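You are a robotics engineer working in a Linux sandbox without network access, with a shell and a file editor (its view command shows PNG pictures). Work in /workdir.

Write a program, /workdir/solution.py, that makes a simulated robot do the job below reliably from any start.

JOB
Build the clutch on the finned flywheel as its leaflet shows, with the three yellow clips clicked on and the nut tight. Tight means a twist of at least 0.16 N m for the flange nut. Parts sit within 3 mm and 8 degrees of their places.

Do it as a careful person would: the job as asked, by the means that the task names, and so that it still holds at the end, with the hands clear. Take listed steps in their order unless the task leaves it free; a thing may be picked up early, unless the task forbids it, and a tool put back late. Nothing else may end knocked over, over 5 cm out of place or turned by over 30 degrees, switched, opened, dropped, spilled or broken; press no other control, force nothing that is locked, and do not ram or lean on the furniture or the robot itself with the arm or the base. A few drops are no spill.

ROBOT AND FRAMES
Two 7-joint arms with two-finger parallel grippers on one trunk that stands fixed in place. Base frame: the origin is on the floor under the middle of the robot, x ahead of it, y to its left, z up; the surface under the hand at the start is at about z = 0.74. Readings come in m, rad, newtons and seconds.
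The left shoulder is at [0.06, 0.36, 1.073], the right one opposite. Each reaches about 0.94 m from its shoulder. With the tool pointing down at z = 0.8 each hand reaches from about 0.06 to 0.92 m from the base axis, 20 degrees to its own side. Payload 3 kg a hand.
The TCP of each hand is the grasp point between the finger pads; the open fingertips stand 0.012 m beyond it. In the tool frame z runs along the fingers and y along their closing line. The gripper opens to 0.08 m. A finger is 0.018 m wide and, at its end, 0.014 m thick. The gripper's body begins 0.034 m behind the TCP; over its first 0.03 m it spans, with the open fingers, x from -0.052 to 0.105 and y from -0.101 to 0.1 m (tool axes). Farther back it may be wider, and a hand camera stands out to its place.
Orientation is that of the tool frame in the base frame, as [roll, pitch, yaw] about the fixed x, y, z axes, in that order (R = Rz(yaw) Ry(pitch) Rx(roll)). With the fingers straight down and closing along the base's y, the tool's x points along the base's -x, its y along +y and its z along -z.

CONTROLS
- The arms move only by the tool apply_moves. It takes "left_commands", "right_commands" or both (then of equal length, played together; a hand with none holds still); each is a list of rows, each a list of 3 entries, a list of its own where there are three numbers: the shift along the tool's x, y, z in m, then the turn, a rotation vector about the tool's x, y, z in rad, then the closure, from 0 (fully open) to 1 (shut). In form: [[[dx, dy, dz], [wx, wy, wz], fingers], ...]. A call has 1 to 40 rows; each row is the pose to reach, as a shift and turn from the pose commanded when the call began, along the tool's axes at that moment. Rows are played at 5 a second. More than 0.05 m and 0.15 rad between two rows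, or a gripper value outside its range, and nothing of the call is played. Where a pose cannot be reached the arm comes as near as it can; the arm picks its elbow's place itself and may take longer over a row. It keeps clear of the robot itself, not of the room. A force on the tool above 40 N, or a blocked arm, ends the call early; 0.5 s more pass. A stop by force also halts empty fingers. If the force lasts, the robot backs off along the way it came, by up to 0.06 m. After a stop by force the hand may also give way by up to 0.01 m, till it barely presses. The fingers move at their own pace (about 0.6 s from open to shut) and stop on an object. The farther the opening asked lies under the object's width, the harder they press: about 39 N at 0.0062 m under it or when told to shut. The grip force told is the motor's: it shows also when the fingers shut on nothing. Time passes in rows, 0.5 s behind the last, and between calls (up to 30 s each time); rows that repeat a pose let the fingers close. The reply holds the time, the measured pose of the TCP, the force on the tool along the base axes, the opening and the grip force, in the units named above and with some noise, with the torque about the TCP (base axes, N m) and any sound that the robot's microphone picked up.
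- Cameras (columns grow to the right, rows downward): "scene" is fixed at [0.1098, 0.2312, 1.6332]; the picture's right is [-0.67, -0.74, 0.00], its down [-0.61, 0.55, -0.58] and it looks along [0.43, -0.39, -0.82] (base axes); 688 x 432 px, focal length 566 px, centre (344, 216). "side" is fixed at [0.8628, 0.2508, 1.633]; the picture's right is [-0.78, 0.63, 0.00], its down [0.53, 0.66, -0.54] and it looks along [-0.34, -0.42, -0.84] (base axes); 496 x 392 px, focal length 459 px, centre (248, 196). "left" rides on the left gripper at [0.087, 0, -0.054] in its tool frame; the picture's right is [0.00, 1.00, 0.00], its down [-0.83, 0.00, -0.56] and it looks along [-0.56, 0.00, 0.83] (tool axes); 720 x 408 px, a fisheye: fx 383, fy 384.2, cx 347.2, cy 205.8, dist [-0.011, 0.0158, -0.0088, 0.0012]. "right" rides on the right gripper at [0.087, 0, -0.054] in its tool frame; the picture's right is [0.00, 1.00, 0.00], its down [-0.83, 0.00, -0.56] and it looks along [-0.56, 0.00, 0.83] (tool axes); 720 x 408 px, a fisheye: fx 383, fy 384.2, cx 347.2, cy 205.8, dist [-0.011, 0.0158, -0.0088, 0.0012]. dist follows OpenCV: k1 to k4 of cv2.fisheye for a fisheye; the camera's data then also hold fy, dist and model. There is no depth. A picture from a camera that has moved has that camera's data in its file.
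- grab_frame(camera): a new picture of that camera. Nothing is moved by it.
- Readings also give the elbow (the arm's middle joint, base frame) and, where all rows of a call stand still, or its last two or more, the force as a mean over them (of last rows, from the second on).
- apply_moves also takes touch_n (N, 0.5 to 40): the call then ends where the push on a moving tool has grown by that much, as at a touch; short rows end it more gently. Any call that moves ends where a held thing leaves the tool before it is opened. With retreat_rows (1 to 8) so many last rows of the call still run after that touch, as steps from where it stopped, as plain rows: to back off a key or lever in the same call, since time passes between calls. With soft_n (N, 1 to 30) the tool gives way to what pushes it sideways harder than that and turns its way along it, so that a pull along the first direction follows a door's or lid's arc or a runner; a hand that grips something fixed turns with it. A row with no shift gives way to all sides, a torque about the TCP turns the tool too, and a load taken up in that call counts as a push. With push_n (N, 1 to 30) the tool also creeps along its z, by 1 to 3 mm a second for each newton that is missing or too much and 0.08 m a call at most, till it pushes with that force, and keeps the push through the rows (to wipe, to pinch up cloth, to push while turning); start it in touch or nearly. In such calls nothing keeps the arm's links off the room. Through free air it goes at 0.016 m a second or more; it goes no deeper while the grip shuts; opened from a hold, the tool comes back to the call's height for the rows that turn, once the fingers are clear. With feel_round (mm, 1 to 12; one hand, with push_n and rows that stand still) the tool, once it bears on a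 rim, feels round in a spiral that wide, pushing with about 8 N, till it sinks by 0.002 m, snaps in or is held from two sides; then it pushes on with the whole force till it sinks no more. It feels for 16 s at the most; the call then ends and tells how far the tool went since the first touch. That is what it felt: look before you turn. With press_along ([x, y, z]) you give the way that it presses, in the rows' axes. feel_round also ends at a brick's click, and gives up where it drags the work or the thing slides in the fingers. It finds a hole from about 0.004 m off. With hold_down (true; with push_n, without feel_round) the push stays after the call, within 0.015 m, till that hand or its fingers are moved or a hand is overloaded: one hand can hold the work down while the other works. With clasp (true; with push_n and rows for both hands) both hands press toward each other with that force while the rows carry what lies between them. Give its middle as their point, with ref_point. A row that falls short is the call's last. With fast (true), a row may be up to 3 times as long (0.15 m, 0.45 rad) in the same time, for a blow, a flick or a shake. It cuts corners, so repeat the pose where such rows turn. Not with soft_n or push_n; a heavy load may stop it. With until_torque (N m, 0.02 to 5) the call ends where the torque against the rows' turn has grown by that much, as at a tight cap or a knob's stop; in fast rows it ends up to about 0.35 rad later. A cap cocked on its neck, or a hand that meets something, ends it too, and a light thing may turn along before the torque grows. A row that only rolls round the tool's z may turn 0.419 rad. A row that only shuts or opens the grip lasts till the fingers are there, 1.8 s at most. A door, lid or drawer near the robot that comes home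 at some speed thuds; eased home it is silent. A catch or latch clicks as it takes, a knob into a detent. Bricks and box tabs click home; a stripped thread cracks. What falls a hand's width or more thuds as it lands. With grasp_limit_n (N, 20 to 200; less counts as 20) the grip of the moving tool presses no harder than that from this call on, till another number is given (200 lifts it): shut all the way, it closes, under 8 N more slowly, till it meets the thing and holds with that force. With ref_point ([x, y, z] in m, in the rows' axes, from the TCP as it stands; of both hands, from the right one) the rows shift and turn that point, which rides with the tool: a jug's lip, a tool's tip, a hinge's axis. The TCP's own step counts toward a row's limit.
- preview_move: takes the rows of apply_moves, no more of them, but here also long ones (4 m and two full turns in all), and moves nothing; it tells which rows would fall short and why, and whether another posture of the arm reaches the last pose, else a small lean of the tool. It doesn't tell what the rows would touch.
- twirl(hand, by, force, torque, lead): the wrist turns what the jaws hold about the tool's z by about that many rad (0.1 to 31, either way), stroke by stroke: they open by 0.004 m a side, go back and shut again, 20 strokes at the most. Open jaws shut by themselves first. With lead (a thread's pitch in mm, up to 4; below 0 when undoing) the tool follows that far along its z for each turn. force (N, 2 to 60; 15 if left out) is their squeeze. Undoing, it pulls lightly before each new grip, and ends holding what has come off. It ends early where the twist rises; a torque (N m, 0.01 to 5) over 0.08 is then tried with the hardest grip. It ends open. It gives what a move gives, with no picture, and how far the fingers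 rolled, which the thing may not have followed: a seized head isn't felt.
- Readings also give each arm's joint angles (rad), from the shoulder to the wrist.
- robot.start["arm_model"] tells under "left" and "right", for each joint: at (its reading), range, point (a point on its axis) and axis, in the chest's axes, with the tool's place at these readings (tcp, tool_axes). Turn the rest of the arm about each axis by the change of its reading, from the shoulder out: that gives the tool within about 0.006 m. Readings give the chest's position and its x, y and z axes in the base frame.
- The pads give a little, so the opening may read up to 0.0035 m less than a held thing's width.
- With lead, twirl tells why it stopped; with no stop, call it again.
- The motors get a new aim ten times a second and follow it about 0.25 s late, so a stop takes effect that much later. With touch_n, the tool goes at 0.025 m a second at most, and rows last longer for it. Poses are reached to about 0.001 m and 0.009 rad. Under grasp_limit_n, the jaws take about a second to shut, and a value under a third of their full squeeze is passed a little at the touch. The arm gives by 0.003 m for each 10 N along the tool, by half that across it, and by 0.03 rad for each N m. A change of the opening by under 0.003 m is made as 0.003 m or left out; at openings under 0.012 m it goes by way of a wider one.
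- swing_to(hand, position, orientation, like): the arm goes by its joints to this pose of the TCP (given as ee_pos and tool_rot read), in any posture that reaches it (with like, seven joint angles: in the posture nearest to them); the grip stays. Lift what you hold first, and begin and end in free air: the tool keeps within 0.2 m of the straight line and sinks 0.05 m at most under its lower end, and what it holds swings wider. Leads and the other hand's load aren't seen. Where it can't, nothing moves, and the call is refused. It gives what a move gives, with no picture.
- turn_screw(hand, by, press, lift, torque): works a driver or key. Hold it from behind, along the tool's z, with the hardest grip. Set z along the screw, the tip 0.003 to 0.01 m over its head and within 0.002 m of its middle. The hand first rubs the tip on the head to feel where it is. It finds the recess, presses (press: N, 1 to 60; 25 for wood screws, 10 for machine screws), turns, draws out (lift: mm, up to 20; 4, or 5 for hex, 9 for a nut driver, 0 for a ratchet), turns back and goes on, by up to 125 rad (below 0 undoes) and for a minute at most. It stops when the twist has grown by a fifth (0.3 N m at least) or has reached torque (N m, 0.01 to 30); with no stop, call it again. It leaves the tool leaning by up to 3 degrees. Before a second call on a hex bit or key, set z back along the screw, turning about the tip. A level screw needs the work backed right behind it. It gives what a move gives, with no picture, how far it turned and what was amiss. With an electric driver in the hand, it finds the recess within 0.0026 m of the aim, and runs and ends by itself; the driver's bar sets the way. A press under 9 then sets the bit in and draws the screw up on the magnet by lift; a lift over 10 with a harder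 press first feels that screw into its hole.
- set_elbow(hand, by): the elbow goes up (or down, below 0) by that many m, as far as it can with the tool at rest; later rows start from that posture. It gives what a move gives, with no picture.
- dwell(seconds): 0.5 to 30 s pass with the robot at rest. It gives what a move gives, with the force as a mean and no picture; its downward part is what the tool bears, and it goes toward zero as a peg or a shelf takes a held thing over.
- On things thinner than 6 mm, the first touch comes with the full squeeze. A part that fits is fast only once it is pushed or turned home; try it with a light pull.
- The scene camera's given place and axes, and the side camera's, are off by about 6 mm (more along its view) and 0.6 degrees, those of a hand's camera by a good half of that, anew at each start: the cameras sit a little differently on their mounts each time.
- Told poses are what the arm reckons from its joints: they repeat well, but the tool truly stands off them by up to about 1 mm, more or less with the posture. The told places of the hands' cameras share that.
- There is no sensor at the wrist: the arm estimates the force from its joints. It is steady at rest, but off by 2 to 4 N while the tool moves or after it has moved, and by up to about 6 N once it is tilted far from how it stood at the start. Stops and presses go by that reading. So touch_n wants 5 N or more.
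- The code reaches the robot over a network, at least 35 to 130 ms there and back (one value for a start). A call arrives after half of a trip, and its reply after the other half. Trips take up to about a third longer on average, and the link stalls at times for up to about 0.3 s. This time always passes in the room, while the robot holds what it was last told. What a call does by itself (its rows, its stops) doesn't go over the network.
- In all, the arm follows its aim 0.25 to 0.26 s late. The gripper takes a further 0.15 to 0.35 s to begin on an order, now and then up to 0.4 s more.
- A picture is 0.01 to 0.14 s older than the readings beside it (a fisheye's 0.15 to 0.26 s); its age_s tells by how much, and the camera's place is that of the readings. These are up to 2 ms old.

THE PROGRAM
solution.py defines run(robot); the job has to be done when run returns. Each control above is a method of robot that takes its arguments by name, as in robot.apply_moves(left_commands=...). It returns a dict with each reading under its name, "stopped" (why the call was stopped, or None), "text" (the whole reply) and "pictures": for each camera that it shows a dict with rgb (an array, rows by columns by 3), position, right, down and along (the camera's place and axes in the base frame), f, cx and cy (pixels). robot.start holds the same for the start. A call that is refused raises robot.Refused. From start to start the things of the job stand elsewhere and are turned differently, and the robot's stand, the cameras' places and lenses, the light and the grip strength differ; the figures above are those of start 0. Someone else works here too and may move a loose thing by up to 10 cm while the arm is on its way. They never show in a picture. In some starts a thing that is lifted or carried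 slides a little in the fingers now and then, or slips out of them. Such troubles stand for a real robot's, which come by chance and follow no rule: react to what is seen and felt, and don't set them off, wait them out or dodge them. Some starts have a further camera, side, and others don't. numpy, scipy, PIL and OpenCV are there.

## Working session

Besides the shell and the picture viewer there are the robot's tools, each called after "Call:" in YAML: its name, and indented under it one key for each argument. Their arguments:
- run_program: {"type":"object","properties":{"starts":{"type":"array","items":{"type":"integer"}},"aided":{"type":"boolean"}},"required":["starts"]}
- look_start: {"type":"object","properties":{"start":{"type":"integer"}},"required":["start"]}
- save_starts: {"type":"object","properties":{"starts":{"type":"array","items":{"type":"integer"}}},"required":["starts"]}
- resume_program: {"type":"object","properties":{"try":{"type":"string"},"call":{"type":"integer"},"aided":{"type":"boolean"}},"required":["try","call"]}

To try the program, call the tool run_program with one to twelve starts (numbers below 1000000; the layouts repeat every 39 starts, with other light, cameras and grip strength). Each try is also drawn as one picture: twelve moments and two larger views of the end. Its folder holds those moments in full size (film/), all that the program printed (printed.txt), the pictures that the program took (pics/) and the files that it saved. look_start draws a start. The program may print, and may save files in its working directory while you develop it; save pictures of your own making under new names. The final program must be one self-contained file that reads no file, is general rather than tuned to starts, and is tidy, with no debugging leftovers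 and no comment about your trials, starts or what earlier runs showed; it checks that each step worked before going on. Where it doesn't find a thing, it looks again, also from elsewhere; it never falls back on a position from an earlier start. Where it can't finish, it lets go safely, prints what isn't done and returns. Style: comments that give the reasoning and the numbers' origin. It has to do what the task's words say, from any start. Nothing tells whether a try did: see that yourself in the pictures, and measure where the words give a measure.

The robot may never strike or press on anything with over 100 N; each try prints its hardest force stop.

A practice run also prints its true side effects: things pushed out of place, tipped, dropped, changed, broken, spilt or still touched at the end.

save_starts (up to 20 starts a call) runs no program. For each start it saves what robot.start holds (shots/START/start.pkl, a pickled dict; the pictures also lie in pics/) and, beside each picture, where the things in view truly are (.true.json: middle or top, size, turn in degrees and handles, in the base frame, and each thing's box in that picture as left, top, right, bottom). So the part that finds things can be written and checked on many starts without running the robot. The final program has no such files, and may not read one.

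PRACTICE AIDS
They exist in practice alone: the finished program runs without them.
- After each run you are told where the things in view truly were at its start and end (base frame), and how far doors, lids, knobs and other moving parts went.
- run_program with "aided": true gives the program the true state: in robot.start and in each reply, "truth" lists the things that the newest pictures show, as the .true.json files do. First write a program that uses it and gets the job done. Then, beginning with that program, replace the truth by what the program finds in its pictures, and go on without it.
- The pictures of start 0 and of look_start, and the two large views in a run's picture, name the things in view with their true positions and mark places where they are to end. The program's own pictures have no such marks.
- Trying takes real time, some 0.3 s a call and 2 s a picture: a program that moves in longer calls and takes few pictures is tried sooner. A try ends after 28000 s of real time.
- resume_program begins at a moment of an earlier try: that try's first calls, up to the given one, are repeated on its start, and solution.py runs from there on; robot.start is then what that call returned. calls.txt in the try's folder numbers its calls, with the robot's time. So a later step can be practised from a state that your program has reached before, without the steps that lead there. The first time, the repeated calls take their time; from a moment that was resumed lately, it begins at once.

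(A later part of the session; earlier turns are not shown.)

```bash
cd /workdir; cat src/40_hand.py; cat src/10_base.py
```

```text
# ---------------------------------------------------------------------------
# The arms
# ---------------------------------------------------------------------------

STILL = ((0, 0, 0), (0, 0, 0))      # a row with no shift and no turn
REACH = 0.695           # shoulder to wrist; the arm is straight at 0.72
FOLDED = 0.225          # and its elbow comes to its stop at 0.215
PARKED = np.array([0.38, 0.36, 1.05])       # high in front of its shoulder, a hand is out of the other's way and view


class Hand:
    """One arm with its gripper and camera. Its yaw is counted on past a full turn, as the last joint is."""

    def __init__(self, robot, side):
        self.robot, self.side = robot, side
        self.out = 1 if side == "left" else -1          # the way along y to its own side
        start = robot.start
        self.model = {k: np.array(v) for k, v in start["arm_model"][side].items()}
        self.chest = Pose(start["chest position"], np.array(start["chest axes"]).T)
        self.shoulder = self.chest(self.model["point"][0])
        self.snapped = False    # set when a snap is heard while this hand works
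        self.read(start)
        self.told_mount = self.mount = self.pose.inverse() @ camera_pose(start["pictures"][side])
        self.yaw, self.lean = bearing(self.pose.axes[:, 1]) - np.pi / 2, 0.0
        self.closure = float(np.clip(1 - self.opening / WIDE, 0, 1))
        self.wood = None        # the table's chroma to this hand's camera
        self.load = None

    def read(self, reply):
        mine = lambda name: np.array(reply[f"{self.side}_{name}"], float)
        self.pose = Pose(mine("ee_pos"), Rotation.from_euler("xyz", mine("tool_rot")).as_matrix())
        self.opening, self.joints = float(mine("opening")), mine("joint angles")
        self.force, self.torque, self.squeeze = mine("contact_force"), mine("torque"), float(mine("grasp_force"))
        self.stopped = reply["stopped"]
        self.snapped |= any(line.startswith("heard") and "snap" in line for line in reply["text"].splitlines())

    @property
    def pos(self):
        return self.pose.pos

    def look(self):
        """A picture is up to 0.26 s old, so the arm first rests for longer than that."""
        self.read(self.robot.dwell(seconds=0.5))
        return View(self, self.robot.grab_frame(camera=self.side)["pictures"][self.side])

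    def play(self, rows, **options):
        """Play rows of (shift, turn) with the jaws as they were last told."""
        rows = [[[float(v) for v in shift], [float(v) for v in turn], self.closure] for shift, turn in rows]
        self.read(self.robot.apply_moves(**{f"{self.side}_commands": rows}, **options))

    def follow(self, stances, **options):
        """Pass through these stances (position, yaw, lean), one in each row. False if it was stopped."""
        for batch in (stances[i:i + 40] for i in range(0, len(stances), 40)):
            start = self.pose
            # What the tool stands off its nominal attitude is taken out on the way.
            slack = Rotation.from_matrix(tool_axes(self.yaw, self.lean).T @ start.axes).as_rotvec()
            turns = [start.axes.T @ tool_axes(yaw, lean) @ spin(left * slack)
                     for (_, yaw, lean), left in zip(batch, np.linspace(1, 0, len(batch) + 1)[1:])]
            self.play([((stance[0] - start.pos) @ start.axes, Rotation.from_matrix(turn).as_rotvec())
                       for stance, turn in zip(batch, turns)], **options)
            _, self.yaw, self.lean = batch[-1]
            if self.stopped:
                self.take_attitude()
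                return False
        return True

    def pass_through(self, poses):
        """The same for any poses of the tool, which has to end in the attitude in which it began."""
        steps = [self.pose.inverse() @ pose for pose in poses]
        self.play([(step.pos, Rotation.from_matrix(step.axes).as_rotvec()) for step in steps])

    def turn_to(self, yaw, lean):
        """How far the tool has to turn for this attitude."""
        return abs(yaw - self.yaw) + abs(lean - self.lean)

    def shares(self, length, yaw, lean, pace):
        """For each row of a move, the share of it that is then done.

        It eases in and out, with rows up to 1.3 times the mean; so 0.11 rad keeps under the limit of 0.15.
        """
        slack = Rotation.from_matrix(tool_axes(self.yaw, self.lean).T @ self.pose.axes).magnitude()
        angle = self.turn_to(yaw, lean) + slack
        shares = np.linspace(0, 1, 1 + int(np.ceil(max(1, length / pace, angle / 0.11))))
        return shares - 0.3 * np.sin(TURN * shares) / TURN

    def move(self, pos, yaw=None, lean=None, pace=0.02, **options):
        """Go straight to a stance; pace is the mean length of a row. False if it was stopped."""
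        start = self.pos, self.yaw, self.lean
        end = pos, self.yaw if yaw is None else yaw, self.lean if lean is None else lean
        return self.follow([[a + share * (b - a) for a, b in zip(start, end)]
                            for share in self.shares(np.linalg.norm(pos - self.pos), *end[1:], pace)[1:]], **options)

    def roll(self, angle, sink=0.0, step=0.35, wait=0, **options):
        """Turn the upright tool clockwise, as seen from above, and go down by sink meanwhile."""
        shares = np.linspace(0, 1, 2 + int(abs(angle) / step))[1:]
        self.play([STILL] * wait + [((0, 0, s * sink), (0, 0, s * angle)) for s in shares], **options)
        self.take_attitude()

    def take_attitude(self):
        """Take yaw and lean from the readings; a lean within the arm's accuracy counts as none."""
        ahead = bearing(self.pose.axes[:, 1]) - np.pi / 2
        self.yaw = self.wound(ahead, self.pos)
        self.lean = np.round(np.arcsin(self.pose.axes[:, 2] @ heading(ahead)) / 0.05) * 0.05

    def chain(self, joints):
        """The tool's pose at these joint angles, and each joint's axis and a point on it."""
        frame, axes, points = self.chest, [], []
        for turn, axis, point in zip(joints - self.model["at"], self.model["axis"], self.model["point"]):
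            axes.append(frame.axes @ axis)
            points.append(frame(point))
            frame = frame @ Pose(point, spin(turn * axis)) @ Pose(-point)
        return frame @ Pose(self.model["tcp"], self.model["tool_axes"].T), np.array(axes), np.array(points)

    def toward(self, joints, goal, free=1):
        """Joint angles that bring the tool nearer to this pose, by the least motion of the free joints."""
        tool, axes, points = self.chain(joints)
        miss = np.r_[goal.pos - tool.pos, Rotation.from_matrix(goal.axes @ tool.axes.T).as_rotvec()]
        effect = np.c_[np.cross(axes, tool.pos - points), axes].T * free
        return joints + np.clip(np.linalg.lstsq(effect, miss, rcond=0.01)[0], -0.4, 0.4)

    def posture(self, pos, yaw, lean):
        """Joint angles for this stance with the upper arm untwisted, which keeps the elbow on top."""
        ahead, goal = bearing(pos - self.shoulder), tool_pose(pos, yaw, lean)
        # The first guess points the arm at the place, with the elbow bent as for the middle of the table.
        joints = np.array([-self.out * ahead, 0.4, 0, 2.0, 0, 0.75, -self.out * (ahead - yaw)])
        for _ in range(10):
            joints = self.toward(joints, goal, free=(1, 1, 0, 1, 1, 1, 1))
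        return np.clip(joints, *self.model["range"].T)

    def can_follow(self, joints, poses):
        """Whether rows through these poses keep the joints off their stops, and the elbow off the wall.

        In rows all joints share a turn of the tool, which swings the elbow by 30 mm for each rad.
        The wall stands 0.17 m beside the shoulder, and the forearm takes 0.11 m of that.
        """
        def outward(joints):
            return self.out * (self.chain(joints)[2][3, 1] - self.shoulder[1])

        most = max(outward(joints), 0.035) + 5 * MM
        for pose in poses:
            joints = self.toward(joints, pose)
            if outward(joints) > most or (joints != np.clip(joints, *self.model["range"].T)).any():
                return False
        return True

    def swing(self, pos, yaw, lean):
        """Go by the joints. Over many straight moves the elbow would wander, and a wall stands close beside it."""
        try:
            self.read(self.robot.swing_to(
                hand=self.side, position=pos.tolist(), like=self.posture(pos, yaw, lean).tolist(),
                orientation=Rotation.from_matrix(tool_axes(yaw, lean)).as_euler("xyz").tolist()))
        except self.robot.Refused:
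            self.move(pos, yaw, lean)
        self.take_attitude()

    def settle(self, pos):
        """Take out the last half millimetre that friction in the joints leaves."""
        for _ in range(2):
            if apart(pos, self.pos) > 0.4 * MM:
                self.move(self.pos + 0.7 * (pos - self.pos))

    def press(self, force, rows):
        """Push along the fingers with this force, for so many rows of 0.2 s."""
        self.play([STILL] * rows, push_n=force)

    def press_slowly(self, force):
        """Go along the fingers at 5 mm a second till this force is felt, after which the hand gives way by itself.

        For a snap fit: a controlled push would lunge forward as its resistance drops away.
        """
        self.play([((0, 0, depth * MM), STILL[1]) for depth in range(1, 26)], touch_n=force)

    def ease(self):
        """Take a push off again: the arm gives 0.3 mm for each newton."""
        self.play([((0, 0, -0.3 * MM * max(self.force[2], 0)), STILL[1])] * 2)

    def set_jaws(self, opening):
        """The first row lasts till the fingers are there; two more let the grip settle."""
        self.closure = float(np.clip(1 - opening / WIDE, 0, 1))
        self.play([STILL] * 3)
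        if self.stopped:        # a fingertip that catches on an edge halts them, and the hand then gives way
            self.play([STILL] * 3)

    def mid_yaw(self, pos):
        """The yaw at which the last joint is in the middle of its range."""
        return bearing(pos - self.shoulder) + self.out * self.model["range"][6].mean()

    def wound(self, yaw, pos):
        """The yaw, give or take whole turns, that lies nearest to that."""
        return self.mid_yaw(pos) + wrap(yaw - self.mid_yaw(pos))

    def yaw_range(self, pos):
        """The yaws that keep the last joint 0.2 rad off its stops."""
        half = np.ptp(self.model["range"][6]) / 2 - 0.2
        return self.mid_yaw(pos) - half, self.mid_yaw(pos) + half

    def can_descend(self, height, pos, yaw, lean):
        """Whether the arm gets to a stance from this height on the tool's axis: a slow but full test.

        At steep leans the wrist's joints come to their stops, and the arm would then swing its elbow out to the wall.
        """
        poses = [tool_pose(at, yaw, lean) for at in np.linspace(back_to(max(height, pos[2]), pos, yaw, lean), pos, 6)]
        joints = self.posture(poses[0].pos, yaw, lean)
        miss = poses[0].inverse() @ self.chain(joints)[0]
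        return (np.linalg.norm(miss.pos) < 2 * MM and Rotation.from_matrix(miss.axes).magnitude() < 0.02
                and self.can_follow(joints, poses))

    def wrist(self, tool):
        """The wrist's centre lies 0.21 m behind the TCP and 0.088 m aside, toward the shoulder."""
        back = tool((0, 0, -0.21))
        aside = (self.shoulder - back) @ tool.axes * (1, 1, 0)
        return back + 0.088 * tool.axes @ aside / np.linalg.norm(aside)

    def stretch(self, pos, yaw, lean=0.0):
        """How far the wrist is from the shoulder; without end for a stance that is barred in another way."""
        (low, high), wrist = self.yaw_range(pos), self.wrist(tool_pose(pos, yaw, lean))
        arm = wrist - self.shoulder
        # A wrist that is below the shoulder has to come down past its height.
        folded = np.linalg.norm(arm * (1, 1, arm[2] > 0)) < FOLDED
        # It needs 0.09 m, and the other hand, which is parked meanwhile, 0.1 m.
        crowded = apart(wrist, PARKED * (1, -self.out, 1)) < 0.24
        return np.linalg.norm(arm) if low <= yaw <= high and not folded and not crowded else np.inf

    def room(self, points, tool, opening):
        """How near the hand and wrist come to any of these points, 30 mm counting as ample."""
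        points = points[np.linalg.norm(points - tool((0, 0, -0.15)), axis=1) < 0.25]
        p = tool.inverse()(points) / MM
        p[:, 1] = abs(p[:, 1])
        half = opening / 2 / MM
        # One half of the gripper as boxes in the tool frame, in mm; then the flange behind it and the wrist.
        boxes = [((-9, 0, -6), (9, half + 14, 12)),          # fingers and what they close over
                 ((-11, 0, -34), (11, half + 27, -6)),       # their roots
                 ((-52, 0, -110), (40, 101, -34)),           # body
                 ((40, 0, -64), (105, 35, -34)),             # camera
                 ((40, 0, -110), (125, 35, -64))]
        gaps = [np.linalg.norm(np.maximum(np.maximum(low - p, p - high), 0), axis=1) for low, high in boxes]
        gaps.append(np.hypot(np.maximum(np.hypot(p[:, 0], p[:, 1]) - 65, 0), np.maximum(p[:, 2] + 110, 0)))
        gaps.append(np.linalg.norm(points - self.wrist(tool), axis=1) / MM - 90)
        return np.min(gaps, initial=30) * MM
"""Builds the clutch on the finned flywheel, in its leaflet's order: shims, shoes, clips, bush, drum, nut.

The pins leave the parts about half a millimetre of play, and the cameras' told places are several millimetres
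off. So all seeing is done with the hand cameras, which are first calibrated on the finger pads and the flywheel,
and parts are measured by fitting their known edges to the pictures.

A survey from above finds the kit and maps whatever else stands about. One hand then builds; parts that it cannot
take upright are first brought nearer, or rolled upright, by either hand. Each part is measured on the table, in
the fingers and over its pin, and is looked for on its seat before the next is taken. A step that fails raises
Trouble: the hands let go, the table is surveyed anew, and the job goes on from what is seated.
"""
import cv2
import numpy as np
from scipy import fft, ndimage, spatial
from scipy.spatial.transform import Rotation

MM = 0.001
TURN = 2 * np.pi
UP = np.array([0.0, 0.0, 1.0])


class Trouble(Exception):
    """A step did not work out; the text says what was seen or felt."""


class Slid(Trouble):
    """A part is still in the fingers, but not as it was taken."""


# ---------------------------------------------------------------------------
# Frames
# ---------------------------------------------------------------------------

def spin(vector):
    """The matrix of a rotation vector."""
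    return Rotation.from_rotvec(vector).as_matrix()


def heading(angle):
    """The level unit vector at this angle from the x axis; bearing is its inverse."""
    return np.array([np.cos(angle), np.sin(angle), 0.0])


def bearing(vector):
    return np.arctan2(vector[1], vector[0])


def wrap(angle, period=TURN):
    return (angle + period / 2) % period - period / 2


def apart(a, b):
    """Distance between two points as seen from above."""
    return np.hypot(a[0] - b[0], a[1] - b[1])


class Pose:
    """A frame's place and axes. Called on points, it takes them from that frame into the outer one."""

    def __init__(self, pos=(0, 0, 0), axes=np.eye(3)):
        self.pos = np.array(pos, float)
        self.axes = axes

    @classmethod
    def flat(cls, pos, yaw=0.0):
        return cls(pos, spin(yaw * UP))

    def __call__(self, points):
        return np.asarray(points, float) @ self.axes.T + self.pos

    def __matmul__(self, other):
        return Pose(self(other.pos), self.axes @ other.axes)

    def inverse(self):
        return Pose(-self.pos @ self.axes, self.axes.T)

    def nudged(self, step):
        """Shifted by step[:3] and turned about its own origin by step[3:]."""
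        return Pose(self.pos + step[:3], spin(step[3:]) @ self.axes)

    @property
    def yaw(self):
        return bearing(self.axes[:, 0])

    @property
    def tilt(self):
        return np.arccos(np.clip(self.axes[2, 2], -1, 1))


def tool_axes(yaw, lean=0.0):
    """Fingers down. At yaw 0 the camera is on the robot's side and looks ahead.

    A lean turns the tool about its closing line; above 0 it lowers the camera.
    """
    return spin(yaw * UP) @ spin([0, -lean, 0]) @ np.diag([-1.0, 1.0, -1.0])


def tool_pose(pos, yaw, lean=0.0):
    """The tool's pose at a stance, which is its position, yaw and lean."""
    return Pose(pos, tool_axes(yaw, lean))


def back_to(height, pos, yaw, lean):
    """The point at this height on the tool's axis."""
    axis = tool_axes(yaw, lean)[:, 2]
    return pos + axis * (height - pos[2]) / axis[2]
```

```bash
cd /workdir; sed -n 270,570p src/70_job.py
```

```text
        hand.set_jaws(grip.opening)
        pos, yaw, lean = grip.stance(part)
        self.attempt = (hand, pos, yaw)
        if apart(back_to(hand.pos[2], pos, yaw, lean), hand.pos) > 0.01 or hand.turn_to(yaw, lean) > 0.1:
            self.travel(hand, pos, yaw, lean)
        # The last picture is taken with the fingertips still 12 mm or more above the part.
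        low = max(part.rims()[:, 2].max() + 0.012 + TIP, pos[2] + 0.03)
        self.go(hand, back_to(low, pos, yaw, lean), yaw, lean)
        view = hand.look()
        part.pose = fit([view], shape, part.pose, on_table(shape))
        if match([view], shape, part.pose) < 0.4:
            raise Trouble(f"the {shape.name} is not where it was")
        pos, yaw, lean = grip.stance(part)
        self.go(hand, back_to(low - 0.008, pos, yaw, lean), yaw, lean)
        # A touch counts from 5 N, above the estimate's own error of 4 N; where none is expected, from 8 N.
        if hold.feel:
            self.go(hand, back_to(pos[2] + 3 * MM, pos, yaw, lean), pace=0.004, touch_n=8)
            self.touch_down(hand, pos)
            if self.bench.racked(part):
                self.close_in(hand, hold.width)
                self.touch_down(hand, pos)
        else:
            self.go(hand, pos, pace=0.004, touch_n=8)
        hand.set_jaws(0.0)
        # The pads give by up to 3.5 mm. On a fallen part they may miss its flange, which is 8 mm wider than the rest.
        if not max(hold.width - (10 if part.fallen else 4) * MM, hold.width / 2) < hand.opening < hold.width + 3 * MM:
            raise Trouble(f"the jaws closed to {hand.opening / MM:.1f} mm on the {shape.name}")
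        held = hand.pose.inverse() @ part.pose
        held.pos[1] -= (hand.pose.inverse()(Pose.flat(part.pose.pos, part.yaw)(hold.point)))[1]   # the jaws centre it
        view = hand.look()
        held = view.tool.inverse() @ refit(view, shape, view.tool @ held, on_table(shape), heading(yaw))
        hand.load, self.attempt = Load(part, grip, held), None
        self.go(hand, back_to(hand.pos[2] + 0.015, hand.pos, hand.yaw, lean), pace=0.005)

    def touch_down(self, hand, pos):
        if hand.move(pos - 4 * MM * UP, pace=0.0006, touch_n=5):
            raise Trouble("the fingertips did not touch down")

    def close_in(self, hand, width):
        """Bring the jaws to within a millimetre of a shim, with the fingertips half its thickness above the rack.

        A fingertip that stands beyond the rack's edge, and a hair below it, would else strike it at full speed.
        """
        floor = hand.pos[2]
        for _ in range(10):         # the first steps only take the push off
            if hand.pos[2] < floor + 0.5 * MM:
                hand.move(hand.pos + 0.4 * MM * UP)
        hand.set_jaws(width + 1.5 * MM)

    def measure_load(self, hand, view):
        """See whether the load still sits as it was taken.

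        One camera cannot tell how far along its line of sight a part is; that was known only while the part lay
        on the table. So it is fitted across that line alone, and once it has slid it has to be taken anew.
        """
        load, shape = hand.load, hand.load.part.shape
        start = view.tool @ load.as_taken
        sight = start(shape.middle + shape.height / 2 * UP) - view.camera.pos
        across = np.cross(sight, view.tool.axes[:, 1]) / np.linalg.norm(sight)
        doubt = spread(0, 0, 0.02, 0.03 * bool(shape.period))
        doubt[:3, :2] = np.c_[across, 0.5 * view.tool.axes[:, 1]] * MM
        pose = refit(view, shape, start, doubt, across)
        load.held = view.tool.inverse() @ pose
        # A part that sits still is found within 0.3 mm, with 60 % of its edges or more.
        if (match([view], shape, pose) < 0.45 or pose.tilt > 0.12
                or np.linalg.norm(pose(shape.middle) - start(shape.middle)) > 0.7 * MM):
            raise Slid(f"the {shape.name} has slid in the fingers")
        Part(shape, pose).hide_in(view)

    def put_down(self, hand, near, suits=lambda part: True):
        """Set the load on the bare table, at a place and turn that suit what is to follow."""
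        load, lean = hand.load, hand.load.grip.last_lean
        part, shape = load.part, load.part.shape
        obstacles, opening, hang = self.bench.obstacles(part), load.grip.hold.opening, load.hang(lean)
        for place in free_places(self.bench, part, near)[:1500:3]:      # neighbouring places are much alike
            tries = []
            for yaw in ALL_ROUND[::2]:
                yaw = hand.wound(yaw, place)
                pos = np.append(load.tcp_for(place, yaw, lean, shape.middle)[:2], place[2] + hang)
                tries.append((effort(hand, obstacles, pos, yaw, lean, opening), pos, yaw))
            for cost, pos, yaw in sorted(tries, key=lambda t: t[0])[:3]:
                turned = (tool_pose(pos, yaw, lean) @ load.held).yaw if shape.period else 0.0
                part.pose = Pose.flat(place, turned) @ Pose(-shape.middle)
                if cost < np.inf and hand.can_descend(HOVER, pos, yaw, lean) and suits(part):
                    if not self.carry(hand, pos, yaw, lean):
                        self.travel(hand, pos, yaw, lean)
                        self.go(hand, back_to(pos[2] + 0.02, pos, yaw, lean), pace=0.015)
                    hand.move(pos - 0.5 * MM * UP, pace=0.003, touch_n=6)
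                    self.check_load(hand)
                    part.axis = (hand.pose @ load.held).axes[:, 2]
                    self.release(hand, opening)
                    return
        raise Trouble(f"there is no free place for the {shape.name}")

    def release(self, hand, opening):
        """Open the jaws and draw them back along the fingers."""
        hand.set_jaws(opening)
        hand.load = None
        self.rise(hand)


# ---------------------------------------------------------------------------
# The job
# ---------------------------------------------------------------------------

STROKE = 4 * TURN / 6           # four flats of the nut, well within the last joint's range
LEAD = 1.25 * MM / TURN         # the M8 stud's thread, per rad
TIGHT = 0.16                    # N m, as asked
SLOPE = 0.85                    # the tilt at which a loose part slides, even at a friction of 1
PATIENCE = 20                   # setbacks after which the job is given up


class Job(Handler):
    """Puts the parts onto the flywheel. The worker is the hand that does so."""

    def __init__(self, robot):
        super().__init__(robot)
        self.worker, self.calibrated = None, []
        self.moves = 0              # how often a part was moved since the last one was seated
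        self.tipped = []            # the yaws toward which the flywheel has been tipped

    def build(self):
        """The leaflet's order: shims, shoes, clips, bush, drum, nut."""
        setbacks, ready = 0, False
        for shape, seats in SEATS.items():
            while self.bench.count_seated(shape) < len(seats):
                try:
                    if not ready:
                        self.prepare()
                        ready = True
                    if self.bench.pending:
                        self.make_sure(*self.bench.pending)
                    else:
                        self.mount(shape)
                except Trouble as trouble:
                    setbacks += 1
                    print(f"Setback {setbacks}: {trouble}.")
                    if setbacks >= PATIENCE:
                        raise
                    self.bench.mishaps += [self.attempt] * bool(self.attempt)
                    self.let_go()
                    ready, self.attempt = False, None

    def let_go(self):
        """Put down what is held and draw the hands back."""
        for hand in self.hands:
            for _ in range(2):
                try:
                    if hand.load:
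                        self.bench.note(pending=None)
                        self.put_down(hand, self.staging())
                except Trouble as trouble:
                    print(f"While putting down: {trouble}.")
            if hand.load:       # then it is set on whatever is below it
                hand.move(np.append(hand.pos[:2], self.bench.level + TIP), pace=0.005, touch_n=6)
                hand.load = None
            if hand.closure == 1:
                hand.set_jaws(hand.opening + 8 * MM)
            for lean in (hand.lean, 0.0):       # along the fingers, or failing that straight up
                if hand.pos[2] < self.free_height(hand) - 3 * MM:
                    hand.move(back_to(self.free_height(hand), hand.pos, hand.yaw, lean), pace=0.015)

    def staging(self):
        """A point between the flywheel and the robot's middle, near which parts are put down."""
        return (self.bench.flywheel.middle + (0.5, -0.1 if self.worker is self.hands[1] else 0.1, 0)) / 2

    def prepare(self):
        """Find everything, see that a hand can work all round the flywheel, and measure that closely."""
        bench = self.bench
        self.survey()
        if any(map(bench.missing, KIT)):
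            self.survey(again=True)
        self.look_at_shims()
        self.find_fallen()
        flywheel = bench.flywheel
        by_nearness = sorted(self.hands, key=lambda h: apart(h.shoulder, flywheel.middle) - 0.1 * (h is self.worker))
        able = [hand for hand in by_nearness if can_work(bench, hand, flywheel.middle)]
        self.worker = hand = (able or by_nearness)[0]
        if not able or any(in_the_way(bench, part, self.hands) is flywheel for part in bench.loose):
            self.fetch(flywheel, flywheel.middle, self.suits_flywheel)
        self.use(hand)
        hand.set_jaws(WIDE)
        # A first picture from higher up finds the flywheel. Three more, from all round, calibrate the camera.
        views = []
        for i, turn in enumerate((-0.7,) if hand in self.calibrated else (-0.7, -2.1, 0.7, 2.1)):
            yaw = hand.mid_yaw(flywheel.middle) - hand.out * turn
            self.travel(hand, flywheel.middle + (0.1 + 0.04 * (i == 0)) * UP + 0.015 * heading(yaw), yaw)
            views.append(hand.look())
            if i == 0:
                self.locate_flywheel(views[0])
        if hand not in self.calibrated:
            flywheel.pose = calibrate(hand, views, flywheel.shape, flywheel.pose)
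            if match(views, flywheel.shape, flywheel.pose) < 0.55:
                raise Trouble("the pictures of the flywheel do not agree")
            bench.level = flywheel.pose.pos[2]
            self.calibrated.append(hand)

    def suits_flywheel(self, flywheel):
        """A place that stays good even if the flywheel is set down 10 mm off."""
        return (can_work(self.bench, self.worker, flywheel.middle + (0.01, 0, 0))
                and not any(in_the_way(self.bench, part, self.hands) is flywheel for part in self.bench.loose))

    def fetch(self, part, near, suits):
        """Bring a part to where the working hand can take it upright, with either hand and leaning if need be."""
        for examined in (False, True):      # the closer look may change the choice
            grip = fetching_grip(self.bench, part, sorted(self.hands, key=lambda hand: hand is not self.worker))
            if not grip:
                raise Trouble(f"no hand can get at the {part.shape.name}")
            if not examined:
                self.examine(part, grip)
        self.take(part, grip)
        self.put_down(grip.hand, near, suits)

    def mount(self, shape):
        """Get one more part of this kind onto the flywheel, or at least nearer to it."""
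        bench, hand = self.bench, self.worker
        parts = [part for part in bench.loose if part.shape is shape]
        hand.snapped = False
        self.moves += 1
        if self.moves % 12 == 0:        # even a part on its head and out of reach takes only half as many
            raise Trouble("moving parts about does not help")
        if bench.missing(shape):
            # It may have fallen onto the flywheel: onto a seat, or else beside one.
            if any(self.make_sure(shape, seat) for seat in free_seats(bench, shape)):
                return
            self.tip_flywheel()
            raise Trouble(f"a {shape.name} was not to be seen on the table")
        part = min(parts, key=lambda p: (not straight_on(bench, p, hand), apart(p.middle, bench.flywheel.middle)))
        plan = straight_on(bench, part, hand)
        if plan:
            self.examine(part, plan[0])
            plan = straight_on(bench, part, hand)
        if not plan:
            other = in_the_way(bench, part, self.hands)
            if other is bench.flywheel:
                return self.fetch(other, other.middle, self.suits_flywheel)
            if other:
                return self.fetch(other, self.staging(), lambda p: straight_on(bench, p, hand))
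            return self.fetch(part, self.staging(), lambda p: straight_on(bench, p, hand))
        grip, seat = plan
        self.take(part, grip)
        try:
            self.put_on(part, seat)
        except Slid as slid:
            print(f"Putting it back, as {slid}.")
            bench.note(pending=None)
            self.put_down(hand, self.staging(), lambda p: straight_on(bench, p, hand))

    def put_on(self, part, seat):
        """Each kind of part has its own way in, which returns False where the part lands on the pin's tip instead."""
        bench, hand, shape = self.bench, self.worker, part.shape
        insert = {SHIM: self.drop_shim, SHOE: self.lower_shoe, CLIP: self.click_clip,
                  BUSH: self.lower_bush, DRUM: self.lower_drum, NUT: self.start_nut}[shape]
        # The yaw is chosen once: so low, a turn to another one would sweep the fingers through the shaft.
        hand.load.yaw = seat_yaw(bench, shape, seat, hand.load.grip)[1]
        self.bring_over(seat)
        if not any(insert(self.line_up(seat)) for _ in range(2)):
            raise Trouble(f"the {shape.name} would not go on")
        bench.loose.remove(part)
        self.release(hand, hand.opening + 8 * MM)
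        bench.note(pending=(shape, seat))
        if not self.make_sure(shape, seat):
            raise Trouble(f"the {shape.name} is not on its seat")

    def tip_flywheel(self):
        """Tip it over its rim, so that what lies loose on it slides off. Seated parts stay on their pins.

        It is tipped along the jaws' closing line; across that line it would only swivel between the pads.
        """
        bench, hand, flywheel = self.bench, self.worker, self.bench.flywheel
        obstacles = bench.obstacles(flywheel)

        def path(grip, toward):
            # The arm gives by 2 mm under the flywheel's weight, which is to rest on the rim.
            rim, hinge = flywheel.middle + DISC.radius * heading(toward), heading(toward + np.pi / 2)
            return [Pose(rim - 2 * MM * UP, spin(angle * hinge)) @ Pose(-rim) @ tool_pose(*grip.stance(flywheel))
                    for angle in np.linspace(0, SLOPE, 13)]

        def rate(cost, grip, toward):
            # What slides off lands 25 mm beyond the rim. It gets by best where no pivot pin stands.
            poses, landing = path(grip, toward), flywheel.middle + (DISC.radius + 0.025) * heading(toward)
            if (np.linalg.norm(bench.bare - landing, axis=1).min() > 0.02
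                    or min(hand.room(obstacles, pose, grip.hold.width) for pose in poses[::3]) < 5 * MM
                    or np.linalg.norm(hand.wrist(poses[-1]) - hand.shoulder) > REACH
                    or not hand.can_follow(hand.posture(*grip.stance(flywheel)), poses)):
                return np.inf
            return (cost + abs(wrap(toward - flywheel.yaw - 1.7, TURN / 3))
                    + 100 * max(0.04 - np.linalg.norm((obstacles - landing)[:, :2], axis=1).min(), 0)
                    + sum(2 + 2 * np.cos(toward - earlier) for earlier in self.tipped))

        plans = [(cost, grip, grip.stance(flywheel)[1] + side)
                 for cost, grip in grips(bench, flywheel, [hand]) for side in (np.pi / 2, -np.pi / 2)]
        rated = [(rate(*plan), *plan[1:]) for plan in plans]
        cost, grip, toward = min(rated, key=lambda plan: plan[0], default=[np.inf] * 3)
        if cost == np.inf:
            return self.fetch(flywheel, self.staging(), self.suits_flywheel)
        self.take(flywheel, grip)
        self.tipped.append(toward)
        poses = path(grip, toward)
        self.go(hand, poses[0].pos + 2 * MM * UP, pace=0.005)
        hand.pass_through(poses + poses[-1:] * 4 + poses[::-1])
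```

```bash
cd /workdir; grep -n -B6 -A3 "passed its limit" runs/054_start133/log.txt | cut -c1-250; cat tmp/r2.py; cat tmp/r3.py; cat dev/trace.py; grep -n "def off_rib" -A14 src/50_bench.py; grep -n "def racked" -A8 src/50_bench.py; grep -n -i "rack" src/20_shapes.py
```

```text
509- 481   750  look -> pic 48 yaw 0.63 lean -0.00
510- 482   751  . r [518.4 -31.3  40.1] o23.8 g0 F [-4.3, 1.6, -0.7] Tz -0.01 e-224  
511- 484   752  look -> pic 49 yaw 0.63 lean 0.00
512- 485   754  . r [520.8 -30.2  15.3] o23.8 g0 F [-0.9, 1.8, -1.1] Tz -0.04 e-216  
513- 486   756  . r [520.9 -30.1  13.1] o23.8 g0 F [-1.7, 2.3, -0.4] Tz 0.0 e-214 {'touch_n': 5} ['stopped in row 8 (right hand): the force on the tool changed by as much as was asked; the commanded pose now l']
514- 487   757  . r [520.9 -29.9  13.1] o23.5 g0 F [-3.8, -1.6, 7.2] Tz 0.02 e-214  
515: 488   758  . r [520.9 -29.9  13.1] o16.5 g6 F [-2.1, 2.2, -1.1] Tz -0.09 e-214  ['stopped in row 1 (right hand): the force on the tool passed its limit at 40 N (the readings are from after the']
516- 489   760  . r [520.8 -30.2  32.5] o16.1 g19 F [-1.7, 2.3, -0.2] Tz 0.0 e-221  
517- 490   762  . r [ 460.4 -130.    31.5] o16.1 g18 F [0.6, 1.6, -1.6] Tz -0.18 e-261  
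518- 491   764  . r [520.1 -29.7  29.2] o16.1 g19 F [-2.6, 0.9, -1.0] Tz -0.17 e-221  

exec(open('/workdir/dev/resume.py').read())
def run(robot):
    R=_Robot(robot); job=restore(R,RUN,CALL); b=job.bench
    try:
        while b.count_seated(SHIM)<3: job.mount(SHIM)
        print('done')
    except Exception: log(traceback.format_exc()); builtins.print(traceback.format_exc()[-600:])

exec(open('/workdir/dev/resume.py').read())
def run(robot):
    R=_Robot(robot); job=restore(R,RUN,CALL); b=job.bench; h=job.worker
    try:
        shim=max((p for p in b.loose if p.shape is SHIM), key=lambda p:p.middle[2])
        job.fetch(shim, np.array([0.52,-0.03,0.74]), lambda p: True)
        job.use(h); home=shim.middle.copy(); rng=np.random.default_rng(1)
        lost=[0]; rd=h.read
        def read(rep):
            rd(rep); lost[0]+='left the tool' in rep['text']
        h.read=read
        def where():
            h.look(); c=[np.array(t['centre']) for t in _S['truth'] if 'shim' in t['name'] and t['centre'][2]<0.744]
            return np.append(c[0][:2], b.level)
        for n in range(N):
            name,push,limit,open_to=VARIANTS[n%len(VARIANTS)]
            yaw=rng.uniform(-0.3,1.6)
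            h.play([STILL],grasp_limit_n=200)
            h.set_jaws(24*MM); job.travel(h,home+0.1*UP,yaw); p=where()
            job.go(h,p+0.04*UP); v=h.look(); p=fit([v],SHIM,Pose(p),on_table(SHIM),(10,5,3,2)).pos
            pos=np.append(p[:2],b.level+TIP); job.go(h,pos+3*MM*UP,pace=0.004); job.touch_down(h,pos); z0=h.pos[2]
            if push: h.move(h.pos-push*MM*UP)
            z1=h.pos[2]; f1=h.force[2]
            h.closure=1-open_to/80; h.play([STILL]*6,**({'grasp_limit_n':limit} if limit else {})); o=h.opening; z2=h.pos[2]
            h.move(h.pos+0.02*UP,pace=0.005); o1=h.opening; os_=[]
            for k in range(2):
                if h.opening>0.01: h.move(home+(-0.06,-0.1,0.03)); os_.append(h.opening)
                if h.opening>0.01: h.move(home+(0,0,0.03)); os_.append(h.opening)
            ok=h.opening>0.01 and not lost[0]; lost[0]=0
            print(name,'g%.0f'%h.squeeze,'o%.1f'%(o*1000),'OK' if ok else 'DROP'); log(name,'yaw %.1f z %.1f %.1f %.1f F%.0f o %.1f %.1f'%(yaw,*(1000*(np.array([z0,z1,z2])-b.level)),f1,o*1000,o1*1000),mm(os_),'OK' if ok else 'DROP')
            if ok: h.move(home+(0,0,0.0135),pace=0.004)
            h.set_jaws(24*MM); h.move(h.pos+0.03*UP)
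    except Exception: log(traceback.format_exc()); builtins.print(traceback.format_exc()[-600:])


# ---- development tracing ----
import re, json, functools, time, traceback, builtins
np.set_printoptions(suppress=True, linewidth=250)
_LOG = open('log.txt', 'w', buffering=1); _VIEWS = open('views.jsonl', 'w', buffering=1)
_S = dict(depth=0, n=0, pic=0, t=0, truth=[], known={}, job=None)
def log(*a): builtins.print('%4d %5.0f' % (_S['n'], _S['t']), ' ' * _S['depth'], *a, file=_LOG)
def print(*a): builtins.print(*a); log('PRINT', *a)
def mm(v): return np.round(np.array(v) * 1000, 1)
def ps(p): return '%s y%.1f t%.2f' % (mm(p.pos - [0, 0, 0.74]), np.degrees(p.yaw), p.tilt)
_KNOWN = ('hardest press', 't:', 'left_', 'right_', 'chest', 'left joints', 'right joints', 'stops so far', 'truth')
class _Robot:
    def __init__(s, r): s.r = r; s.start = r.start; s.Refused = r.Refused
    def __getattr__(s, k):
        def call(**kw):
            rep = getattr(s.r, k)(**kw); _S['n'] += 1; _S['t'] = rep.get('t', _S['t'])
            if k == 'grab_frame':
                _S['pic'] += 1; _S['truth'] = rep.get('truth', [])
                for t in _S['truth']:
                    old = _S['known'].setdefault(t['name'], [])
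                    if not any(np.linalg.norm(np.array(o) - t['centre']) < 0.004 for o in old):
                        old.append(t['centre'])
                        if _S['pic'] > 12 and t['centre'][2] < 0.775 + 0.03 * ('flywheel' in t['name']): log('   truth new', t['name'], t['centre'], t['yaw'], t['tilt'])
            elif k != 'dwell':
                side = 'left' if 'left_commands' in kw or kw.get('hand') == 'left' else 'right'
                opts = {a: b for a, b in kw.items() if 'commands' not in a} if k != 'swing_to' else 'swing'
                extra = [l[:110] for l in rep['text'].split('\n') if not l.startswith(_KNOWN)]
                hp = [l for l in rep['text'].split('\n') if l.startswith('hardest press')]
                if hp and max(map(float, re.findall(r'[0-9]+\.?[0-9]*', hp[0])), default=0) > 30: extra += [hp[0][:110]]
                log('.', side[0], mm(np.array(rep[side + '_ee_pos']) - [0, 0, 0.74]), 'o%.1f g%.0f' % (1000 * rep[side + '_opening'], rep[side + '_grasp_force']), 'F', rep[side + '_contact_force'], 'Tz', rep[side + '_torque'][2], 'e%d' % (1000 * rep[side + '_elbow'][1]), opts or '', extra or '')
            return rep
        return call
def _wrap(cls, name, before=None, after=None):
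    f = getattr(cls, name)
    @functools.wraps(f)
    def g(*a, **k):
        if before: log(name, before(*a, **k))
        _S['depth'] += 1
        try: r = f(*a, **k)
        finally: _S['depth'] -= 1
        if after: log(name + ' ->', after(r, *a, **k))
        return r
    setattr(cls, name, g)
_match = match
def match(views, shape, pose, behind=None):
    _S['m'] = m = _match(views, shape, pose, behind); return m
def _tr(shape, p):
    c = [t for t in _S['truth'] if shape.name in t['name']]
    if not c: return ''
    mid = p(shape.middle + [0, 0, shape.height / 2]); t = min(c, key=lambda t: np.linalg.norm(t['centre'] - mid))
    return 'TRUTH-est %s tilt %s' % (mm(t['centre'] - mid).round(0), t['tilt'])
def _look(r, h):
    j = _S['job']; b = j.bench; P = lambda p: (p.pos.tolist(), p.axes.tolist())
    _VIEWS.write(json.dumps(dict(pic=_S['pic'], call=_S['n'], side=h.side, opening=h.opening, pose=P(h.pose), mount=P(h.mount), told=P(h.told_mount), wood=h.wood and (h.wood.real, h.wood.imag), level=b.level,
        fw=b.flywheel and P(b.flywheel.pose), seated=[(s.name, P(p)) for s, p in b.seated], pending=b.pending and (b.pending[0].name, P(b.pending[1])), loose=[(p.shape.name, P(p.pose)) for p in b.loose], rack=b.rack and P(b.rack.pose), load=h.load and (h.load.part.shape.name, P(h.load.held)), truth=_S['truth'])) + '\n')
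    return 'pic %d yaw %.2f lean %.2f' % (_S['pic'], h.yaw, h.lean)
_g = lambda g, part: '%s %s %s yaw %.2f lean %.2f feel %d' % (part.shape.name, ps(part.pose), g.hand.side, g.stance(part)[1], g.lean, g.hold.feel)
_wrap(Hand, 'look', None, _look)
_wrap(Handler, 'survey', lambda j, **k: k, lambda r, j, **k: 'fw %s; ' % ps(j.bench.flywheel.pose) + '; '.join('%s %s' % (p.shape.name, mm(p.middle[:2]).round()) for p in j.bench.loose))
_wrap(Bench, 'map_out', None, lambda r, b, v: np.savez('map.npz', fixtures=b.fixtures, bare=b.bare))
_wrap(Handler, 'look_at_shims', None, lambda r, j: ps(j.bench.rack.pose))
_wrap(Bench, 'find_rest', None, lambda r, b, v, s: '%s m%.2f %s' % (ps(r), match(v, SHIM, r), _tr(SHIM, r)))
_wrap(Handler, 'locate', None, lambda r, j, v, p, *a: '%s %s %s m%.2f %s' % (r, p.shape.name, ps(p.pose), _S['m'], _tr(p.shape, p.pose)))
_wrap(Handler, 'examine', lambda j, p, g: _g(g, p))
_wrap(Handler, 'take', lambda j, p, g: _g(g, p))
_wrap(Handler, 'put_down', lambda j, h, *a: h.load.part.shape.name)
_ml = Handler.measure_load
def _measure_load(j, h, v):
    import copy; w = copy.copy(v); w.clear = v.clear.copy(); l = h.load; sh = l.part.shape; old = l.held
    try: _ml(j, h, v)
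    finally: log('load', sh.name, mm(l.held(sh.middle)), 'shift', mm(l.held(sh.middle) - old(sh.middle)), 'tilt %.2f m%.2f' % ((v.tool @ l.held).tilt, _match([w], sh, v.tool @ l.held)), _tr(sh, v.tool @ l.held))
Handler.measure_load = _measure_load
_wrap(Job, 'prepare', lambda j: '', lambda r, j: '%s fw %s m%.2f mount %s' % (j.worker.side, ps(j.bench.flywheel.pose), _S['m'], mm(j.worker.mount.pos - j.worker.told_mount.pos)))
_wrap(Handler, 'study', lambda j, pl, sh, *a: '%s %s' % ([s.name for s in sh], mm(pl[:2])), lambda p, *a: p and '%s %s ax %s %s' % (p.shape.name, ps(p.pose), p.pose.axes[:, 2].round(2), _tr(p.shape, p.pose)))
_faw = find_any_way
def find_any_way(views, shape, spot):
    r = _faw(views, shape, spot); log('  any_way', shape.name, mm(spot[:2]), ps(r[0].pose), 'merit %.2f m%.2f' % (r[1], _match(views, shape, r[0].pose))); _S['m'] = r[1]; return r
_wrap(Handler, 'route', None, lambda r, *a: (len(r[0]), r[1]))
_wrap(Handler, 'carry', None, lambda r, *a: r)
_wrap(Handler, 'find_fallen', lambda j: 'spots %s' % ([mm(x[:2]).round().tolist() for x in j.bench.spots]))
_wrap(Job, 'tip_flywheel', lambda j: '')
_wrap(Job, 'clear_stud', lambda j: '')
_rf = refit
def refit(view, shape, pose, doubt, way):
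    r = _rf(view, shape, pose, doubt, way); log('  refit', shape.name, mm((r(shape.middle) - pose(shape.middle)) @ view.tool.axes), 'm%.2f' % _match([view], shape, r)); return r
_wrap(Job, 'push_home', lambda j, s, f: s.name)
_wrap(Job, 'fetch', lambda j, p, *a: p.shape.name)
_wrap(Job, 'mount', lambda j, s: '======== ' + s.name)
_wrap(Job, 'measure_flywheel', None, lambda r, j, *a: '%s m%.2f' % (ps(j.bench.flywheel.pose), _S['m']))
_wrap(Job, 'line_up', lambda j, s: '', lambda r, j, s: 'goal %s off %s' % (mm(r - [0, 0, 0.74]), mm(j.worker.pos - r)))
_wrap(Job, 'lower', None, lambda r, *a, **k: mm(r))
_wrap(Job, 'find_on_seat', None, lambda r, j, sh, seat, *a: '%s %s m%.2f %s' % (sh.name, r and '%s y%.1f t%.2f' % (mm(r.pos - seat.pos), np.degrees(r.yaw - seat.yaw), r.tilt), _S['m'], r and _tr(sh, j.bench.flywheel.pose @ r)))
_wrap(Handler, 'locate_by_drum', None, lambda r, j, v: r and ps(j.bench.flywheel.pose))
_wrap(Job, 'pull_tight', lambda j, i: i, lambda r, *a: r)
_wrap(Job, 'make_sure', lambda j, s, seat: s.name)
_init = Job.__init__
def _jinit(j, robot): _init(j, robot); _S['job'] = j
Job.__init__ = _jinit
_run = run
def run(robot):
    try: _run(_Robot(robot))
    except Exception: log(traceback.format_exc()); builtins.print(traceback.format_exc()[-600:])
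198:    def off_rib(self, point):
199-        """How far along the rack a point lies from the middle of the nearest rib, in mm."""
200-        return min((self.rack.pose.inverse()(point)[0] / MM - rib for rib in RIBS), key=abs)
201-
202-    def find_rest(self, views, shim):
203-        """How a shim lies: flat on the table, the rack or a rib, or leaning on a rib at 35 degrees."""
204-        poses = []
205-        for height, tilt in ((0, 0), (RACK_TOP, 0), (RIB_TOP, 0), (10.5, 0.6), (10.5, -0.6)):
206-            centre = np.append(shim.middle[:2], self.level + height * MM)
207-            for _, pose in search(views[0], SHIM, centre, 0.015, 0.4 * MM, 2):
208-                pose = Pose(pose.pos, spin(tilt * self.rack.pose.axes[:, 1]))
209-                poses.append(fit(views, SHIM, pose, spread(3, 0.5, 0.1 * bool(tilt))))
210-                poses[-1].pos[2] = centre[2]
211-        return max(poses, key=lambda p: match(views, SHIM, fit(views, SHIM, p, spread(1, 1))), default=shim.pose)
212-
192:    def racked(self, part):
193-        """Whether it is a shim that lies within the rack's outline."""
194-        if part.shape is not SHIM or not self.rack:
195-            return False
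196-        return (abs(self.rack.pose.inverse()(part.middle)[:2]) < (0.062, 0.014)).all()
197-
198-    def off_rib(self, point):
199-        """How far along the rack a point lies from the middle of the nearest rib, in mm."""
200-        return min((self.rack.pose.inverse()(point)[0] / MM - rib for rib in RIBS), key=abs)
149:# The shims lie on the ribs of a wooden rack, or have slid off them. Its x axis runs along it.
150:RIBS, RIB_TOP, RACK_TOP = (-46, 0, 46), 15.0, 6.0
151:RACK_FACE = [polygon([(x - 5, -13), (x + 5, -13), (x + 5, 13), (x - 5, 13)], RIB_TOP) for x in RIBS]
152:RACK = Shape(
153:    "rack", RACK_FACE,
154:    lambda eye: RACK_FACE + [line((-60, s * 13, RACK_TOP), (60, s * 13, RACK_TOP), 24) for s in (1, -1)]
155:    + [line((s * 60, -13, RACK_TOP), (s * 60, 13, RACK_TOP), 8) for s in (1, -1)],
156:    [(x, y, 5, RACK_TOP, RIB_TOP) for x in RIBS for y in (-9, 0, 9)]
157:    + [(x, 0, 13, 0, RACK_TOP) for x in range(-48, 49, 12)],
158:    line((-60, 0, RACK_TOP), (60, 0, RACK_TOP), 24), (1.2, 0.5), np.pi)
```

```bash
cd /workdir; ls runs/054_start133; cat tmp/rc.py; sed -n 515,524p runs/054_start133/log.txt | cut -c1-400; grep -n "^ *488\b\|^ *54[6-8]\b" runs/054_start133/calls.txt | cut -c1-400; cat runs/054_start133/*.json 2>/dev/null | head -30; grep -c "hardest press" runs/054_start133/log.txt runs/053_start133/log.txt
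```

```text
calls.txt
film
film.png
log.txt
pics
printed.txt
solution.py
views.jsonl
RUN,CALL='050_start133',59
VARIANTS=[('push3',3,None,0),('push3op15',3,None,15),('push3op14',3,None,14)]; N=60
 488   758  . r [520.9 -29.9  13.1] o16.5 g6 F [-2.1, 2.2, -1.1] Tz -0.09 e-214  ['stopped in row 1 (right hand): the force on the tool passed its limit at 40 N (the readings are from after the']
 489   760  . r [520.8 -30.2  32.5] o16.1 g19 F [-1.7, 2.3, -0.2] Tz 0.0 e-221  
 490   762  . r [ 460.4 -130.    31.5] o16.1 g18 F [0.6, 1.6, -1.6] Tz -0.18 e-261  
 491   764  . r [520.1 -29.7  29.2] o16.1 g19 F [-2.6, 0.9, -1.0] Tz -0.17 e-221  
 492   765  . r [ 459.1 -130.2   31.4] o16.1 g18 F [-1.9, 2.6, -0.2] Tz -0.07 e-262  
 493   767  . r [520.2 -30.2  29.7] o16.1 g18 F [-0.6, 1.3, -2.3] Tz -0.23 e-223  
 493   767  PRINT push3op15 g18 o16.5 OK
 493   767  push3op15 yaw 0.6 z 12.6 12.6 12.6 F7 o 16.5 16.1 [16.1 16.1 16.1 16.1] OK
 494   768  . r [520.  -29.3  14.5] o16.1 g19 F [-1.3, 1.6, -1.6] Tz 0.01 e-218  
 495   770  . r [520.1 -29.6  14.5] o24.2 g0 F [-1.3, 0.5, -0.8] Tz 0.01 e-218  
488:488 678.4 s apply_moves
546:546 757.4 s apply_moves
547:547 758.3 s apply_moves
548:548 759.9 s apply_moves
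runs/054_start133/log.txt:0
runs/053_start133/log.txt:0
```

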